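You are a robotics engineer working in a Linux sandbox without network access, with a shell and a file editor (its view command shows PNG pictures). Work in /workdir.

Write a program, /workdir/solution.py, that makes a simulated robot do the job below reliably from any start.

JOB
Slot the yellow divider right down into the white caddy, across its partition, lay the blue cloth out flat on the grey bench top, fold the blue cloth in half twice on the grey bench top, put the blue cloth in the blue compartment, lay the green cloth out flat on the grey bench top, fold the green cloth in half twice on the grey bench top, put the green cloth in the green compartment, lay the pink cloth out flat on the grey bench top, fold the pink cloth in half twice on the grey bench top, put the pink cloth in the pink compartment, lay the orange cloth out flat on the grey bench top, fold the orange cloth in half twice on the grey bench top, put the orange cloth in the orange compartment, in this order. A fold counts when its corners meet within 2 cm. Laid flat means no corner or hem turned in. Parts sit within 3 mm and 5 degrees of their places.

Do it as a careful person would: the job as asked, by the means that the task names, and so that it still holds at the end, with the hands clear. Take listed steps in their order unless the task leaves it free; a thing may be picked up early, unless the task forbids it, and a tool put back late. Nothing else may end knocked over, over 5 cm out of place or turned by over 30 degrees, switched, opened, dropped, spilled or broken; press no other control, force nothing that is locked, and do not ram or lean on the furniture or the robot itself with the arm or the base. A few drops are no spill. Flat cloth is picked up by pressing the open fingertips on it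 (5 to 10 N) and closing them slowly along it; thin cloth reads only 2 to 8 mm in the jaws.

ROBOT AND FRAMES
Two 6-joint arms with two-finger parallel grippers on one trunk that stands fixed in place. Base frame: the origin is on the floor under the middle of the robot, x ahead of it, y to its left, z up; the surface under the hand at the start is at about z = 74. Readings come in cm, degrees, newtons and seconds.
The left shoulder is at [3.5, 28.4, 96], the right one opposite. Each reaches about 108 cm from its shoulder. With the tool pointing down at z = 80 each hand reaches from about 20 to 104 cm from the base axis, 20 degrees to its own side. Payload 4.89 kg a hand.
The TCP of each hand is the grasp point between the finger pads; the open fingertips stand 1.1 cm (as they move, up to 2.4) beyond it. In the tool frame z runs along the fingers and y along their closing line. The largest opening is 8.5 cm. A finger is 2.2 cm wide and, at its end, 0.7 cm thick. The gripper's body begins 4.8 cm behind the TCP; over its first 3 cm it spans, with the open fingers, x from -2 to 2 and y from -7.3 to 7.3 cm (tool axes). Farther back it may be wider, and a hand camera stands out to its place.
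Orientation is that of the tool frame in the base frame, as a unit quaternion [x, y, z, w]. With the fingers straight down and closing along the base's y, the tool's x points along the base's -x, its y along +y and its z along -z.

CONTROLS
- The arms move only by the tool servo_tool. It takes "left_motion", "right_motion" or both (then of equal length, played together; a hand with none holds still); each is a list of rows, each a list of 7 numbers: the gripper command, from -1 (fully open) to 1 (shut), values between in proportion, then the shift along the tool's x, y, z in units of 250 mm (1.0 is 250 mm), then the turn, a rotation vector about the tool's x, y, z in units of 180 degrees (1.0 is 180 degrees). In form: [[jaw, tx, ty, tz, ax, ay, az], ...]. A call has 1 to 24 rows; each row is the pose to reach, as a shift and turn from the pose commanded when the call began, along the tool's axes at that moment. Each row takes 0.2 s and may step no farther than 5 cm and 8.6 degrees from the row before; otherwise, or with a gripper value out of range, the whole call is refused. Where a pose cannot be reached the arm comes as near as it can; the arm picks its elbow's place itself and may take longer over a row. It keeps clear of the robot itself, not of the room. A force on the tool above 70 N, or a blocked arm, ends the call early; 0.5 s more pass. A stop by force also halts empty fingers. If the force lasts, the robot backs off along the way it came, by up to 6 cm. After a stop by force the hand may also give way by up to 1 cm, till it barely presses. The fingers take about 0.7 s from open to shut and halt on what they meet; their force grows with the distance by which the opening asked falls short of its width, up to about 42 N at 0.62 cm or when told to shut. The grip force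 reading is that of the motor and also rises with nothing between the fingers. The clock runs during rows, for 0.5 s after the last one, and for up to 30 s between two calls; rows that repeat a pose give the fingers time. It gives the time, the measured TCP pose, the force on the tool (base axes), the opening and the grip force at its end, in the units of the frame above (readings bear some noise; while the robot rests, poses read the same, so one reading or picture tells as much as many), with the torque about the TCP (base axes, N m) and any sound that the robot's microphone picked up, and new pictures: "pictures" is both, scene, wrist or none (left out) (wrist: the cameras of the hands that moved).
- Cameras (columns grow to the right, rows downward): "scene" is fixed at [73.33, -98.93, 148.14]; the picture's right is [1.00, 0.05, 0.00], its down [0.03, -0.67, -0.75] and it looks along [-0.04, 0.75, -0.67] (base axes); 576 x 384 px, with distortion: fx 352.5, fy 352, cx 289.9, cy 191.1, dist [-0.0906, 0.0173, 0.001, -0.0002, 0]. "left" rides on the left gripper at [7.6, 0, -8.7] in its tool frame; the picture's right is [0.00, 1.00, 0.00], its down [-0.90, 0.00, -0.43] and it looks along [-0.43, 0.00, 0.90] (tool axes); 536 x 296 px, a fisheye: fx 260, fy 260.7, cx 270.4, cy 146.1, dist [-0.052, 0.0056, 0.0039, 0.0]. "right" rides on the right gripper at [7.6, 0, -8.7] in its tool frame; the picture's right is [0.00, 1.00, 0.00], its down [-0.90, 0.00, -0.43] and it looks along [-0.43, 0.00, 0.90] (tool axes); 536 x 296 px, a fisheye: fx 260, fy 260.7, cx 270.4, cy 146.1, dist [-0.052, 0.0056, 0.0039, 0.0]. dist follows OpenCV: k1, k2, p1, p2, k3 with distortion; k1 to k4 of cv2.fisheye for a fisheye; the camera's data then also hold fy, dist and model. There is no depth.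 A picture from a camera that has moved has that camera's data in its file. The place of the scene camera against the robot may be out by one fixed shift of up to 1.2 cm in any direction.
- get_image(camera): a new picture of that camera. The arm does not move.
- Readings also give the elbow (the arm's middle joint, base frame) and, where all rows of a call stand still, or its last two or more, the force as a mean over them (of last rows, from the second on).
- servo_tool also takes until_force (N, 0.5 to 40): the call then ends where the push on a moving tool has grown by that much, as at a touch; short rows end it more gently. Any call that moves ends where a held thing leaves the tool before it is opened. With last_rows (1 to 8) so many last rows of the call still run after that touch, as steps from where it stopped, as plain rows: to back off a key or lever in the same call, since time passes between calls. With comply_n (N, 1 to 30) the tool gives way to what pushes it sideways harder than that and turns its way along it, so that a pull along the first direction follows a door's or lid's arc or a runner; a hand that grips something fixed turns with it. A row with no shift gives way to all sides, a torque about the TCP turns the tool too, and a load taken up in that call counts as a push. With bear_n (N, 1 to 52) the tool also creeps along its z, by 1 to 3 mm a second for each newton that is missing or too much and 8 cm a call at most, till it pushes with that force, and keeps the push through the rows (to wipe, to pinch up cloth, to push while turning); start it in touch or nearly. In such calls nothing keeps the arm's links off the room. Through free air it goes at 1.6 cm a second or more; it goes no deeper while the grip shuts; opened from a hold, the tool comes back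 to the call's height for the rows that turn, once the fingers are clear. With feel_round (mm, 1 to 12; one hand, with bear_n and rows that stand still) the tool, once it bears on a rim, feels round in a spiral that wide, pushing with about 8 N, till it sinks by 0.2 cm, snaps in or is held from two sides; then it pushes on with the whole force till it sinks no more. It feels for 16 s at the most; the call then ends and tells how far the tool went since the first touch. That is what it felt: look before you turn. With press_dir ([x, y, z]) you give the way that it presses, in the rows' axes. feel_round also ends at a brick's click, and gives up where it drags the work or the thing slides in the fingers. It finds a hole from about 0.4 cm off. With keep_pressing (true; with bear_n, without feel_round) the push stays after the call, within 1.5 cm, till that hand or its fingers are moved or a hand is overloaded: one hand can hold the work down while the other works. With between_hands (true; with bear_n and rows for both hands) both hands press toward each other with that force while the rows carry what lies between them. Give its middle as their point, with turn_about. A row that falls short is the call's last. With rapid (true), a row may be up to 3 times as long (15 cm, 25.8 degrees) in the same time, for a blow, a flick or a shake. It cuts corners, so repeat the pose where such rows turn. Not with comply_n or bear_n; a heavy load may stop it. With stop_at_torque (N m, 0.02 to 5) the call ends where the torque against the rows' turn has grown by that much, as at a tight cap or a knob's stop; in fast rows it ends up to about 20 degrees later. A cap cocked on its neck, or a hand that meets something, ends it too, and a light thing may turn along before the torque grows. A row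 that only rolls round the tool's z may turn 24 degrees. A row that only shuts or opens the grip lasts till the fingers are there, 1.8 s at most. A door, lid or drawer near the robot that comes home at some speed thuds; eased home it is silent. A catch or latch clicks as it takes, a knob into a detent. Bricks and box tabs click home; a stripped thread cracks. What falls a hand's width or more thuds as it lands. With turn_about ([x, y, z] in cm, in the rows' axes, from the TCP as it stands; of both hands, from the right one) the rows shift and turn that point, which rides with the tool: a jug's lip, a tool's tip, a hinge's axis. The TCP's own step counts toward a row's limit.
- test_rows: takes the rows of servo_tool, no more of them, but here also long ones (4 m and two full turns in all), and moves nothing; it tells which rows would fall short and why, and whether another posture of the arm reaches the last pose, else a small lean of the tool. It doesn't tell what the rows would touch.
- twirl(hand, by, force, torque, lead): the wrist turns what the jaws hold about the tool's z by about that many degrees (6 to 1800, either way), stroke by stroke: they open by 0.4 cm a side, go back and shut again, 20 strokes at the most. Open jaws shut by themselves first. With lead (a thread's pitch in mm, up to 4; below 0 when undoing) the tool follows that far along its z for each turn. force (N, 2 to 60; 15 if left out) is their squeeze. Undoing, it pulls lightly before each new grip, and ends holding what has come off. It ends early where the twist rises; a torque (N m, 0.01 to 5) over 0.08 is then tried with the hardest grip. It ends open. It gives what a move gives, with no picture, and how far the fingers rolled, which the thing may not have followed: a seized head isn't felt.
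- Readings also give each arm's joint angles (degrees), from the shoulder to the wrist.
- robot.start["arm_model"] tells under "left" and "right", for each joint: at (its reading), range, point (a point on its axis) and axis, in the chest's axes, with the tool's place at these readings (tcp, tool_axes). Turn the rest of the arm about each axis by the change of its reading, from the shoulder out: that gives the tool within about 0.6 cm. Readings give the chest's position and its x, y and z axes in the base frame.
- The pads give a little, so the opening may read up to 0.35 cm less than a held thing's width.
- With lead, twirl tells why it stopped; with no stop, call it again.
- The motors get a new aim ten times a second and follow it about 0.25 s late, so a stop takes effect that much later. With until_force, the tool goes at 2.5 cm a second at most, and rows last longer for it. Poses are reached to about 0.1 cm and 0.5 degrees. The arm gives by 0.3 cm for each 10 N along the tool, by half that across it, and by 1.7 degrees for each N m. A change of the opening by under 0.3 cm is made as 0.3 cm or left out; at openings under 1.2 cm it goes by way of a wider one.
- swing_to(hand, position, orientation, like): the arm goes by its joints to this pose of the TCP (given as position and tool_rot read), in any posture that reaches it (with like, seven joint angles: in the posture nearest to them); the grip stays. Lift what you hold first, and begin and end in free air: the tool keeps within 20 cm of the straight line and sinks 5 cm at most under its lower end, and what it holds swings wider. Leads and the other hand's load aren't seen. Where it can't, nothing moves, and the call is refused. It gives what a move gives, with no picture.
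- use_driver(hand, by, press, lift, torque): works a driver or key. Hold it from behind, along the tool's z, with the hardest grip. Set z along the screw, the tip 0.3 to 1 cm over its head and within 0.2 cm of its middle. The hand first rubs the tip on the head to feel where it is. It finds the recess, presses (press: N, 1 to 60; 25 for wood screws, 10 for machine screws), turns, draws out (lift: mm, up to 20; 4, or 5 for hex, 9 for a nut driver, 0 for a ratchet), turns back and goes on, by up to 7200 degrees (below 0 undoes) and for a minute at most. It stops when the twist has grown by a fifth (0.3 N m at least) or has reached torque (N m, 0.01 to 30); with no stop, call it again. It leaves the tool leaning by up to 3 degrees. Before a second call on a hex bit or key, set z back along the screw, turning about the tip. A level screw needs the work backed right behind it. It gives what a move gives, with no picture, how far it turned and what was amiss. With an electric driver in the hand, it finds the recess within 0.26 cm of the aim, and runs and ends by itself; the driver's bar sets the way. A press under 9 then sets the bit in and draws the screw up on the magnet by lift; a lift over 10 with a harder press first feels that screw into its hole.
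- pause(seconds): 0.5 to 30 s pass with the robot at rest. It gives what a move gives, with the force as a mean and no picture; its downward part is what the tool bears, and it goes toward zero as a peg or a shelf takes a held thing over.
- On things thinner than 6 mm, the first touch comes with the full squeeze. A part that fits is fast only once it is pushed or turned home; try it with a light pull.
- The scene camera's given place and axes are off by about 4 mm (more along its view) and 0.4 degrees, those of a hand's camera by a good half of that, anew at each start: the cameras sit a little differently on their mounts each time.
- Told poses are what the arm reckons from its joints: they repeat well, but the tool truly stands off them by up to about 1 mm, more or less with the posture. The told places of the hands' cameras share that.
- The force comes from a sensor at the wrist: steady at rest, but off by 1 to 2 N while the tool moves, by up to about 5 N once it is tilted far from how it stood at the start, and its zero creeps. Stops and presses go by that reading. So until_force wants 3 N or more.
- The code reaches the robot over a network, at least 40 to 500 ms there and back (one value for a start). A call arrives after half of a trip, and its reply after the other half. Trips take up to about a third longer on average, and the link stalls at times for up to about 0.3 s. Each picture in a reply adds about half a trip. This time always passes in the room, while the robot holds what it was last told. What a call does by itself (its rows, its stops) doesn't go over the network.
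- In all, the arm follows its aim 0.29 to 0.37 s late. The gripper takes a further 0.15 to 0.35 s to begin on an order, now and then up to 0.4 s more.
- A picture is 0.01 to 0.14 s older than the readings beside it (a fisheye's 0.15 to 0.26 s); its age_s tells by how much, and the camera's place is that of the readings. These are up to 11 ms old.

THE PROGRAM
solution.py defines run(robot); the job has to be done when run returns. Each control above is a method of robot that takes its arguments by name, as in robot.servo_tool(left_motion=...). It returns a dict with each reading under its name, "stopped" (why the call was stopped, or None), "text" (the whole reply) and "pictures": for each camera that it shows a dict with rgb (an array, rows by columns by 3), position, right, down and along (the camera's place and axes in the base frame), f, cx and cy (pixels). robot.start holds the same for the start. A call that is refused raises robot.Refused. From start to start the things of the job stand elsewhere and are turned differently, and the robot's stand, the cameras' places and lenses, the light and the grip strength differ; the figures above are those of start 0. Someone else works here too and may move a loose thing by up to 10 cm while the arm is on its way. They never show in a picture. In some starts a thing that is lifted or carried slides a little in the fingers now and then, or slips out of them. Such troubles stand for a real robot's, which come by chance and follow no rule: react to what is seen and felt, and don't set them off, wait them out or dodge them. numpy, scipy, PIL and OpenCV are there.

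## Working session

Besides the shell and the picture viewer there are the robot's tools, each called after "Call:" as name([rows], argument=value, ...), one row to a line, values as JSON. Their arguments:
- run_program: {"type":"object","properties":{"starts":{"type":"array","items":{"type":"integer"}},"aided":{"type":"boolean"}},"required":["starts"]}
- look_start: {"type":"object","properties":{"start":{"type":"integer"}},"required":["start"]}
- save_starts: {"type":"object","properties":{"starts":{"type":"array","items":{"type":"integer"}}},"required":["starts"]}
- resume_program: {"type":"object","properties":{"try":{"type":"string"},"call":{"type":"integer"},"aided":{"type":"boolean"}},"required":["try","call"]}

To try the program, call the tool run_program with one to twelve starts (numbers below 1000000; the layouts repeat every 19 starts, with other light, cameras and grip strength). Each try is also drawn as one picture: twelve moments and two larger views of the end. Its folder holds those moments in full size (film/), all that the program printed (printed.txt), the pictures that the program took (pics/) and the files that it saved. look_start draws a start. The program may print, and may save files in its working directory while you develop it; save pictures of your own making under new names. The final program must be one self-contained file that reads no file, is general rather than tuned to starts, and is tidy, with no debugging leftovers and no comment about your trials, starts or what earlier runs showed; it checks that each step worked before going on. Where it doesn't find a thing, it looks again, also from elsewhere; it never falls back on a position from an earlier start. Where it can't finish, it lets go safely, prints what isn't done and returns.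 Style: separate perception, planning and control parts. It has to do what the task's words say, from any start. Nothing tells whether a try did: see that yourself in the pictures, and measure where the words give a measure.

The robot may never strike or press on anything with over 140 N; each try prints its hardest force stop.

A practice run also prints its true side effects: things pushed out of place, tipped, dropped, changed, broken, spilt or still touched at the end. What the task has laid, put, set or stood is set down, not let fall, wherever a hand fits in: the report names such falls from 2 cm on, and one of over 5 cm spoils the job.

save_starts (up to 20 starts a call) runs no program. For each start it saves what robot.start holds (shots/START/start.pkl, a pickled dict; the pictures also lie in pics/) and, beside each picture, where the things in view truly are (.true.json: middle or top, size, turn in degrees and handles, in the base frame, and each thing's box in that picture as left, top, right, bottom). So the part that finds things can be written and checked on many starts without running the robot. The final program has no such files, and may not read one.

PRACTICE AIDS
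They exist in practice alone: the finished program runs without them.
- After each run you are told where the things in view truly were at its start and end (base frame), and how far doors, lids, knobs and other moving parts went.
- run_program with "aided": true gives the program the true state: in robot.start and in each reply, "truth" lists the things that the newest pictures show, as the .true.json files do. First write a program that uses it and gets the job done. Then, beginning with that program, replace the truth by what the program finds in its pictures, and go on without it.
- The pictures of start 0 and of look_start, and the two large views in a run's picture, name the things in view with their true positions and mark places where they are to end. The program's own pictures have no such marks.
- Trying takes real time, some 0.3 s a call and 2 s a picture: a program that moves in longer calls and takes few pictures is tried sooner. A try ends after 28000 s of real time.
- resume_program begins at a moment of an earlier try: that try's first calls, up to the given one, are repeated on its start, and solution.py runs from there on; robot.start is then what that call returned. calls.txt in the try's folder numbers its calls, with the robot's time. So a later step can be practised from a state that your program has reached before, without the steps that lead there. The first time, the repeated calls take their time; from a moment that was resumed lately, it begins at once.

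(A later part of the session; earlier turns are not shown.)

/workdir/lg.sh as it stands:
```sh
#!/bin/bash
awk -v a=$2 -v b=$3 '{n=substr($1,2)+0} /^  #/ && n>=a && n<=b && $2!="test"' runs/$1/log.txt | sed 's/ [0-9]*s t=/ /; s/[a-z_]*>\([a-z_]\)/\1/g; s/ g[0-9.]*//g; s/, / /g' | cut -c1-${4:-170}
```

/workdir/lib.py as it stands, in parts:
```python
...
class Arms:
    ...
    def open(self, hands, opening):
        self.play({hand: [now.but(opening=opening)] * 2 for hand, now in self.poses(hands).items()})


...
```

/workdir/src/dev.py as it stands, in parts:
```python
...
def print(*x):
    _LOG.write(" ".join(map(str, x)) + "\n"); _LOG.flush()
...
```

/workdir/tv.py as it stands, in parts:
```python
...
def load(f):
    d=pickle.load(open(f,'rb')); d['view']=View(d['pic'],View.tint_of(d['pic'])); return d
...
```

View /workdir/v/b.png

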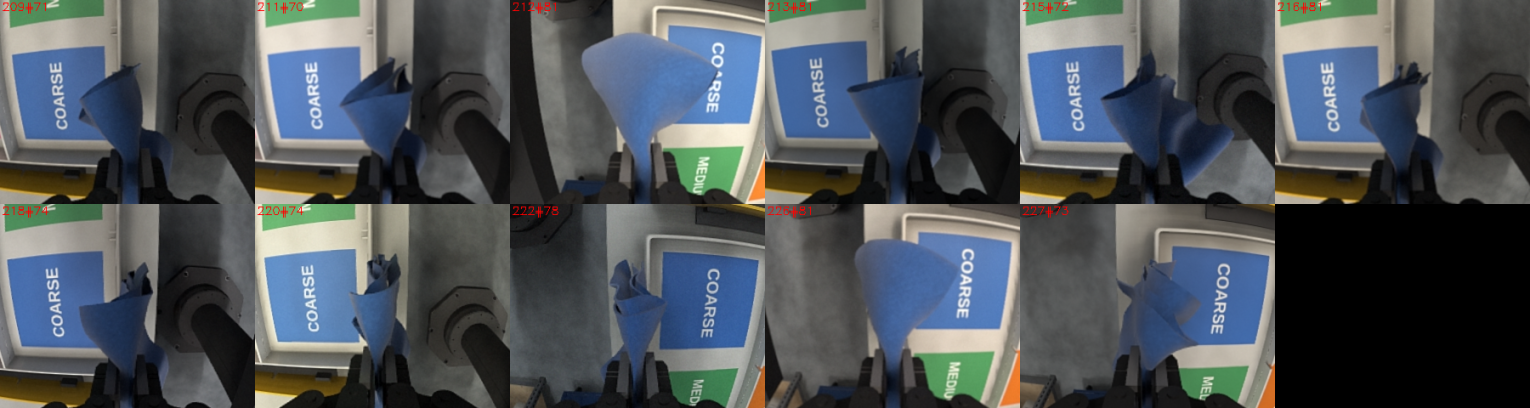

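View /workdir/v/a.png

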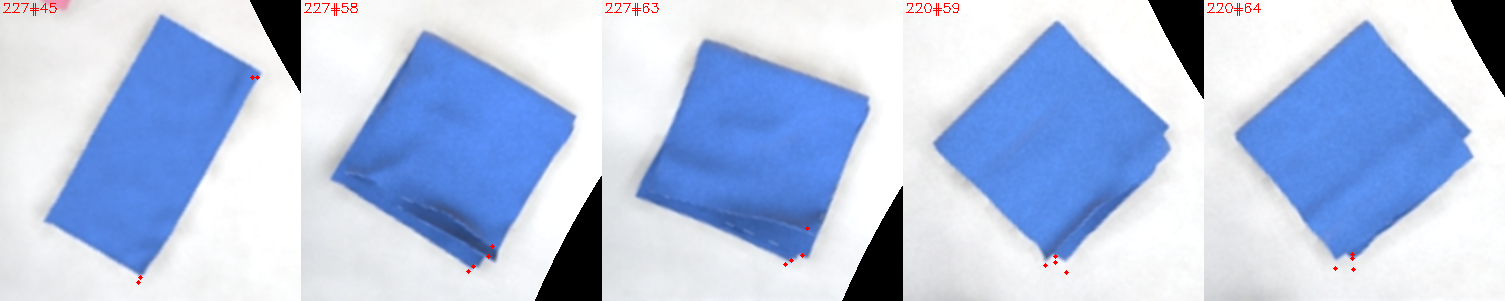

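```bash
cd /workdir && ./lg.sh 039_start227 46 62 170; grep "^SEE 45\|^PLAN 45" runs/039_start227/log.txt; ./lg.sh 039_start213 43 53 170;  grep "^SEE 42\|^PLAN 42" runs/039_start213/log.txt; python3 - <<'E'
import pickle
for s,ns in ((227,(45,58,63)),(213,(42,55))):
    for n in ns: print(s,n,pickle.load(open(f'/workdir/runs/039_start{s}/v{n:04d}.pkl','rb'))['truth']['blue cloth']['own_corners'])
E
```

```text
  #47 118.1 tfollow | l [77.81 -7.12 76.31] F[-1.2 1.1 3.6] w5.84 | r [73.44 -14.89 76.34] F[0.4 -0.6 2.5] w5.84
  #48 121.4 clamp | l [76.07 -5.97 76.63] F[1.6 -0.7 5.2] w1.41 | r [71.52 -13.79 76.73] F[1.1 -1.4 4.6] w1.36
  #49 123.5 clamp | l [75.62 -5.75 76.68] F[-0.64 -1.31 4.69] w0.21 | r [71.08 -13.56 76.78] F[2.44 1.19 5.32] w0.36
  #50 124.7 clamp | l [75.39 -5.53 77.76] F[-1.0 -2.0 0.3] w0.21 | r [70.78 -13.61 77.71] F[1.1 1.6 0.3] w0.36
  #51 126.6 follow | l [70.01 -2.47 84.02] F[-0.2 -0.2 0.4] w0.21 | r [65.43 -10.3 84.04] F[0.2 -0.3 0.4] w0.36
  #52 129.2 lfollow | l [58.01 3.92 77.74] F[-0.8 0.8 -0.1] w0.21 | r [53.54 -3.74 77.7] F[0.2 -0.9 0.7] w0.36
  #53 131.1 lopen | l [58.0 3.91 77.73] F[-0.52 0.91 -0.15] w2.79 | r [53.53 -3.74 77.69] F[-0.11 -1.09 0.73] w2.75
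  #54 132.5 lay | l [54.97 5.76 79.58] F[-0.7 0.7 -0.7] w2.79 | r [50.43 -2.03 79.57] F[-0.2 -1.0 0.9] w2.75
  #55 135.8 stfollow | l [61.45 1.99 77.28] F[0.4 0.3 0.4] w1.47 | r [56.95 -5.8 77.35] F[0.3 -0.1 0.7] w1.41
  #56 139.2 sfollow | l [58.8 3.45 76.33] F[0.6 0.4 1.6] w6.49 | r [54.33 -4.31 76.56] F[0.6 -0.3 1.6] w6.51
  #57 143.3 llook_from | l [46.11 50.08 103.86] F[-0.81 0.91 0.52] w8.53 | r [62.49 2.52 93.51] F[-0.15 0.73 0.32] w8.36
  #58 lllook right
  #59 147.8 stfollow | l [58.75 3.55 77.03] F[0.3 0.4 0.6] w3.63 | r [54.1 -4.14 76.95] F[0.1 -0.6 1.4] w3.59
  #60 151.2 sfollow | l [59.87 2.96 76.9] F[-0.5 0.1 5.0] w0.32 | r [55.27 -4.94 76.96] F[-0.7 0.2 5.7] w0.27
  #61 153.8 follow | l [58.23 3.87 76.6] F[2.0 0.1 3.7] w4.68 | r [53.73 -4.0 76.67] F[1.2 -0.8 3.5] w4.68
  #62 157.9 llook_from | l [45.91 50.03 103.71] F[-0.39 0.85 0.23] w8.48 | r [62.5 2.46 93.51] F[-0.18 0.59 0.25] w8.53
SEE 45 blue 0.4 | t112 [25.6 12.6 25.6 12.6] d0.6 | T [25.6 0.5 25.2 0.6 25.8 25.0] [0.1 0.7 0.8 1. ] 0.51 top1.3
PLAN 45 [('l', 77.6, -7.3, -120.1, 9.0), ('r', 73.4, -14.6, 59.9, 9.0)] | 2 way150   
  #44 107.2 tfollow | l [62.72 10.95 76.31] F[-0.9 -0.2 0.2] w5.88 | r [67.48 3.01 76.39] F[0.0 0.7 0.1] w5.92
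  #45 110.3 clamp | l [60.98 9.86 76.69] F[1.6 -0.2 4.2] w1.32 | r [65.53 1.88 76.67] F[0.3 1.8 2.3] w1.32
  #46 111.6 clamp | l [60.47 9.64 76.72] F[0.53 -1.85 4.03] w0.43 | r [65.34 1.6 76.75] F[-0.04 1.87 5.49] w0.8
  #47 112.7 clamp | l [60.16 9.71 77.72] F[1.4 -1.8 -1.4] w0.43 | r [64.87 1.39 77.65] F[-1.4 2.6 -0.4] w0.43
  #48 114.2 follow | l [54.86 6.47 84.06] F[-0.2 -1.3 -1.2] w0.43 | r [59.64 -1.62 84.05] F[-0.5 0.9 -0.3] w0.43
  #49 116.7 lfollow | l [43.71 -0.86 77.73] F[-1.2 0.5 0.1] w0.43 | r [47.87 -8.53 77.79] F[1.2 -1.1 3.2] w0.41
  #50 118.3 lopen | l [43.73 -0.86 77.72] F[-0.29 -1.21 0.85] w2.84 | r [47.87 -8.56 77.72] F[0.2 0.5 1.69] w2.8
  #51 119.7 lay | l [40.61 -2.55 79.6] F[0.6 2.4 -0.6] w2.84 | r [44.8 -10.22 79.65] F[-0.7 -3.2 1.9] w2.8
  #52 122.8 stfollow | l [47.08 1.02 77.27] F[0.6 0.1 0.3] w1.44 | r [51.46 -6.74 77.25] F[-0.1 0.4 -0.6] w1.4
  #53 126.2 sfollow | l [44.64 -0.53 76.3] F[-0.8 0.2 2.6] w6.57 | r [48.69 -7.98 76.27] F[0.7 1.1 3.0] w6.52
SEE 42 blue 0.4 | t102 [25.3 12.3 25.6 12.9] d0.6 | T [25.5 0.3 24.9 0.9 25.8 24.6] [0.1 1.  1.6 0.3] 0.51 top1.6
PLAN 42 [('l', 62.8, 10.7, -59.8, 9.0), ('r', 67.2, 3.2, 120.2, 9.0)] | 2 way-151   
227 45 [[50.8, -3.9, 74.1], [73.1, -16.4, 74.7], [73.1, -16.9, 74.8], [51.3, -4.2, 75.0]]
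227 58 [[50.4, -3.5, 74.1], [52.2, -5.3, 75.4], [51.5, -5.0, 76.0], [50.7, -3.9, 74.7]]
227 63 [[50.6, -4.1, 74.1], [53.2, -5.7, 76.4], [51.2, -5.3, 75.2], [50.9, -4.5, 74.5]]
213 42 [[63.2, 12.9, 74.1], [41.5, -0.5, 75.0], [41.2, -0.5, 75.6], [62.4, 12.5, 74.3]]
213 55 [[40.7, -0.7, 75.7], [41.3, 0.0, 74.3], [40.9, 0.0, 74.6], [40.5, -0.7, 75.6]]
```

```bash
cd /workdir && ls && wc -l src/*.py && cat build.sh
```

```text
__pycache__
build.sh
col.py
d1.py
ed.py
film.py
hang.py
lg.sh
lib.py
lk.sh
ml.sh
mock.py
mont.py
old
peek.py
pics
pl.py
pl2.py
pv.py
res.sh
rp.py
rr.sh
runs
sheet.py
shots
solution.py
src
start0
t1.py
t10.py
t11.py
t12.py
t13.py
t14.py
t15.py
t16.py
t17.py
t18.py
t19.py
t2.py
t3.py
t4.py
t5.py
t6.py
t7.py
t8.py
t9.py
tv.py
v
ws.py
z.py
zj.py
zz.py
    84 src/base0.py
     1 src/cap.py
    39 src/dev.py
    56 src/dev2.py
     8 src/dev3.py
   119 src/e.py
    20 src/e1.py
    14 src/e10.py
    13 src/e11.py
    12 src/e12.py
    24 src/e13.py
    48 src/e14.py
    68 src/e15.py
    59 src/e16.py
    90 src/e17.py
    93 src/e18.py
    63 src/e19.py
    30 src/e2.py
    83 src/e20.py
    93 src/e21.py
    64 src/e22.py
    48 src/e23.py
    66 src/e24.py
    60 src/e25.py
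    53 src/e26.py
    43 src/e27.py
    25 src/e3.py
    33 src/e4.py
    39 src/e5.py
    77 src/e6.py
    27 src/e7.py
    36 src/e8.py
    37 src/e9.py
    82 src/ex.py
    25 src/geo.py
    92 src/p0_head.py
   302 src/p1_percep.py
   250 src/p2_cloth.py
   170 src/p3_plan.py
   411 src/p4_clothplan.py
   126 src/p5_control.py
   239 src/p6_hands.py
   270 src/p7_job.py
  3592 total
#!/bin/bash
cd /workdir
if [ -n "$1" ]; then cat src/p[0-9]*.py src/dev.py src/dev2.py src/dev3.py src/$1 > solution.py; else cat src/p[0-9]*.py > solution.py; fi
cat src/p[0-9]*.py > lib.py
python3 -m py_compile solution.py
```

```bash
cd /workdir && cat src/p7_job.py
```

```text
# ======================================================================================
# The job
# ======================================================================================

class Step:
    def __init__(self, lookout):
        self.lookout, self.hands, self.arms, self.reach = lookout, lookout.hands, lookout.arms, lookout.reach


class DividerStep(Step):
    """Takes the divider from its stand and slots it into the caddy."""

    name = "slotting the divider into the caddy"

    def do(self):
        divider = None
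        for _ in range(5):
            try:
                self.carry_in(divider or self.lookout.see_divider())
            except Trouble as trouble:
                print(f"The divider needs another go: {trouble}.")
            divider = self.feel_in_slot() if self.lookout.caddy else None
            if divider and abs(divider_seat(self.lookout.caddy).to_own(divider.to_base(DIVIDER_ENDS))[:, 2]).max() < 0.3:
                return
        raise Trouble("the divider would not go home")

    def holds(self, view):
        return divider_in_place(view, divider_seat(self.lookout.caddy))

    def carry_in(self, divider):
        """Carries the divider into its slot, or back to where it stood if it doesn't go in."""
        hand, caddy = self.lookout.hand, self.lookout.caddy
        if not divider_in_place(self.lookout.look_from(hand, divider_grip(divider, 3.0).raised(4)), divider):
            raise Trouble("it has been moved")
        try:
            self.hands.take(hand, divider_grip(divider, 3.0))
            self.hands.carry(hand, slotting(divider_seat(caddy))[0])
            view = self.arms.look(hand)
            if sum(label_in_place(view, caddy, colour) for colour in CLOTHS) < 2:
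                raise Trouble("the caddy has been moved")
            if self.hands.slot(hand, divider_seat(caddy)) > 0.6:
                raise Trouble("it has not found its slot")
        except Trouble:
            if self.hands.holding():
                self.hands.put_back(hand, divider_grip(divider))
            raise
        finally:
            self.arms.open([hand], 3.0)

    def feel_in_slot(self):
        """The divider's pose, from a press on either end, if it stands in its slot. Otherwise None."""
        if not self.holds(self.lookout.see_caddy()):
            return None
        hand, seat = self.lookout.hand, divider_seat(self.lookout.caddy)
        tops = seat.to_base(DIVIDER_ENDS + [0, 0, DIVIDER_SIZE[2] / 2])
        near, far = (self.hands.feel(hand, top, seat.yaw - 90 * SIDE[hand], CADDY_HEIGHT + 0.5) - top[2] for top in tops)
        return Placed(seat.to_base([0, 0, (near + far) / 2]), seat.yaw, heading([norm(tops[1] - tops[0]), near - far]))


class ClothStep(Step):
    """Lays a cloth out, folds it twice and puts it away. Where a part of that turns out badly, it starts afresh."""

    MOST_ATTEMPTS, MOST_MOVES = 7, 45
    BITES = 5.4, 6.0, 4.4, 5.0  # how far from its side the folded cloth is clamped, go by go
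    PATIENCE = 4  # after so many fruitless spreads with two hands the cloth is hung from one corner

    def __init__(self, lookout, colour):
        super().__init__(lookout)
        self.colour = colour
        self.name = f"laying out, folding and putting away the {colour} cloth"
        self.moves = iter(range(self.MOST_MOVES))
        self.patience = self.PATIENCE
        self.clearings = 3  # how often another cloth may yet be laid aside
        self.slides = 6  # how often this one may yet be drawn back from the bench's edge
        self.leeway = 0.0  # how much of the checks' safety margin is given up
        self.near = None  # where the cloth was last laid down
        self.laid = np.zeros(2)  # the way that it was laid down
        self.shunned = []  # the places where pinching it is of no use
        self.stroked = []  # the hems that have been stroked out since

    def do(self):
        for attempt in range(self.MOST_ATTEMPTS):
            self.leeway = 0.07 * attempt
            try:
                return self.stow(self.fold_again(self.fold(self.lay_flat())))
            except Trouble as trouble:
                self.recover(trouble)
        raise Trouble(f"the {self.colour} cloth went wrong time after time")

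    def holds(self, view):
        return label_covered(view, self.lookout.caddy, self.colour)

    def recover(self, trouble):
        print(f"The {self.colour} cloth needs another go: {trouble}.")
        self.hands.let_go(self.spot())

    def room(self):
        return Room(self.lookout.bench, self.colour)

    def spot(self):
        return work_spot(self.room(), self.reach)

    def note_laid(self, spot, plan):
        self.lookout.bench.forget(self.colour)
        self.near, self.laid, self.shunned, self.stroked = spot[:2], plan.track.way, [], []

    def see(self, height, thickness):
        cloth = self.lookout.see_cloth(self.colour, height, thickness, self.near)
        if cloth is None:
            raise Trouble("it is not on the bench")
        return cloth

    # ---- laying out ----

    def lay_flat(self):
        """Spreads and smooths the cloth till nothing is turned in. Gives the flat cloth."""
        limit = 0.05
        for _ in self.moves:
            try:
                cloth = self.lookout.see_cloth(self.colour, 38 if self.near is None else 48, 0.15, self.near)
                if cloth is None:
                    self.take_out()
                    continue
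                if cloth.opened > 0.8 or cloth.opened > 0.66 and cloth.dent() < 2.5:
                    if self.slide_back(cloth):
                        continue
                    limit, self.patience = min(limit + 0.04, 0.4), self.PATIENCE
                    if cloth.unevenness() > (limit if self.stroked else -0.25) and self.stroke(cloth):
                        continue
                    if cloth.unevenness() <= limit:
                        return cloth
                if not self.make_room():
                    self.spread(cloth, self.spot())
            except Trouble as trouble:
                self.recover(trouble)
        raise Trouble("it would not lie flat")

    def spread(self, cloth, spot):
        most_hands = 2 if self.patience > 0 else 1
        plan = self.hands.choose(spreads(cloth, spot, self.reach, self.room(), self.shunned, self.laid, most_hands))
        try:
            self.hands.spread(plan)
        except Trouble:
            missed = [hand for hand in plan.grips if hand not in self.hands.holding(0.12)]
            self.shunned += [plan.grips[hand].xy for hand in missed or plan.grips]
            raise
        self.patience = self.patience - 1 if len(plan.grips) == 2 else self.PATIENCE
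        self.note_laid(spot, plan)

    def slide_back(self, cloth):
        """Draws the cloth away from the bench's edge. Gives whether that was needed."""
        plan = sliding_back(cloth, self.spot(), self.room())
        if plan is None or self.slides == 0:
            return False
        self.slides -= 1
        self.hands.stroke(self.hands.choose([plan]))
        return True

    def stroke(self, cloth):
        """Strokes out the hem that needs it most. Gives whether there was one to be tried."""
        hems = hems_to_stroke(cloth, self.laid, self.stroked)
        if hems:
            self.stroked.append(hems[0].outward)
            self.hands.stroke(self.hands.choose(strokings(hems[0], self.reach.bench_z)))
        return bool(hems)

    def make_room(self):
        """Lays another cloth aside if it lies where this one is to be laid out. Gives whether there was one."""
        spot = self.spot()
        others = set(self.lookout.bench.cloths_in(rectangle(spot, 0, CLOTH_SIDE, CLOTH_SIDE))) - {self.colour}
        if not others or self.clearings == 0:
            return False
        self.clearings -= 1
        other = ClothStep(self.lookout, min(others))
        cloth, room = other.see(42, 0.15), other.room()
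        plan = self.hands.choose(spreads(cloth, spot, self.reach, room, [], other.laid, 1))
        self.hands.pinch(plan.grips)
        self.arms.follow(plan.ascent(self.reach)[:1], step=4)
        self.hands.let_go(place_aside(spot, room))
        self.lookout.look_down(spot[:2] + [15, 0], 48)
        return True

    def take_out(self):
        """Takes the cloth out of the caddy and lays it on the bench."""
        view, spot = self.lookout.see_caddy(), self.spot()
        caddy = self.lookout.caddy
        for place in places_in_caddy(view, caddy, self.colour):
            if all(norm(place[:2] - tried) > 2 for tried in self.shunned):
                self.shunned.append(place[:2])
                bites = [(place, direction(caddy.yaw + by), direction(caddy.yaw + by + 90)) for by in (0, 90)]
                plan = self.hands.choose(one_hand_spreads(bites, spot, self.reach, self.room()))
                self.hands.spread(plan)
                self.lookout.bare_labels.add(self.colour)
                return self.note_laid(spot, plan)
        raise Trouble("it is nowhere to be seen")

    # ---- folding and putting away ----

    def fold(self, flat):
        spot = self.spot()
        plan = self.hands.choose(first_folds(flat, spot, self.reach, self.room(), self.laid))
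        self.hands.fold(plan)
        self.note_laid(spot, plan)
        cloth = self.see(42, 0.4)
        self.shunned = [corner for corner in cloth.frame if (corner - cloth.middle) @ self.laid > 0]
        if cloth.first_fold_error(self.laid) > self.leeway:
            raise Trouble("the corners of the first fold don't meet")
        return cloth

    def fold_again(self, doubled):
        """Gives the direction of the first crease."""
        crease = self.laid
        plan = self.hands.choose(second_folds(doubled.frame, self.reach.bench_z, self.room()))
        self.hands.flip(plan)
        self.note_laid(doubled.middle + CLOTH_SIDE / 4 * plan.track.way, plan)
        self.patience = 0
        return crease

    def see_folded(self, open_corner):
        cloth = self.see(30, 0.7)
        self.shunned = [corner for corner in cloth.frame if unit(corner - cloth.middle) @ open_corner < 0.7]
        if cloth.second_fold_error(open_corner) > self.leeway:
            raise Trouble("the corners of the second fold don't meet")
        return cloth

    def take_up(self, crease, open_corner):
        """Checks the folded cloth and lifts it. Gives the plan for putting it away."""
        caddy, label = self.lookout.caddy, LABELS[self.colour]
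        goal = Placed(caddy.to_base([*label, 0]), caddy.yaw + heading([-label[0], 0]))  # it faces the partition
        for bite in self.BITES:
            cloth = self.see_folded(open_corner)
            plan = self.hands.choose(stowings(cloth, crease, self.laid, bite, goal, self.reach, self.room()))
            if self.hands.take_up(plan):
                return plan
        raise Trouble("its lower half would not come up")

    def stow(self, crease):
        caddy, open_corner = self.lookout.caddy, unit(self.laid - crease)
        plan = self.take_up(crease, open_corner)
        self.arms.follow(plan.ascent(self.reach), step=2.7)
        if not label_in_place(self.arms.look(*plan.grips), caddy, self.colour):
            self.hands.let_go(self.spot())
            self.lookout.see_caddy()
            raise Trouble("the caddy has been moved")
        self.hands.lay(plan, 2.8)
        self.hands.stroke(plan.smoothing())
        self.lookout.bench.forget(self.colour)
        self.lookout.bare_labels.discard(self.colour)
        view = self.lookout.look_down(goal.position[:2], 30)
        if stowing_error(view, caddy, self.colour, plan.turned(open_corner)) > 2 * self.leeway:
            self.take_out()
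            raise Trouble("it did not stay folded in its compartment")


def run(robot):
    lookout = Lookout(Hands(Arms(robot), Reach(robot.start)))
    steps = [DividerStep(lookout)] + [ClothStep(lookout, colour) for colour in CLOTHS]
    done = []
    try:
        for step in steps:
            step.do()
            done.append(step)
        view = lookout.see_caddy()
        done = [step for step in steps if step.holds(view)]
    except Trouble as trouble:
        print(f"Giving up: {trouble}.")
    with contextlib.suppress(Trouble):
        lookout.hands.travel(lookout.reach.with_rests({}, lookout.arms.poses()))
    undone = [step.name for step in steps if step not in done]
    print("Not done: " + "; ".join(undone) + "." if undone else "The job is done.")
```

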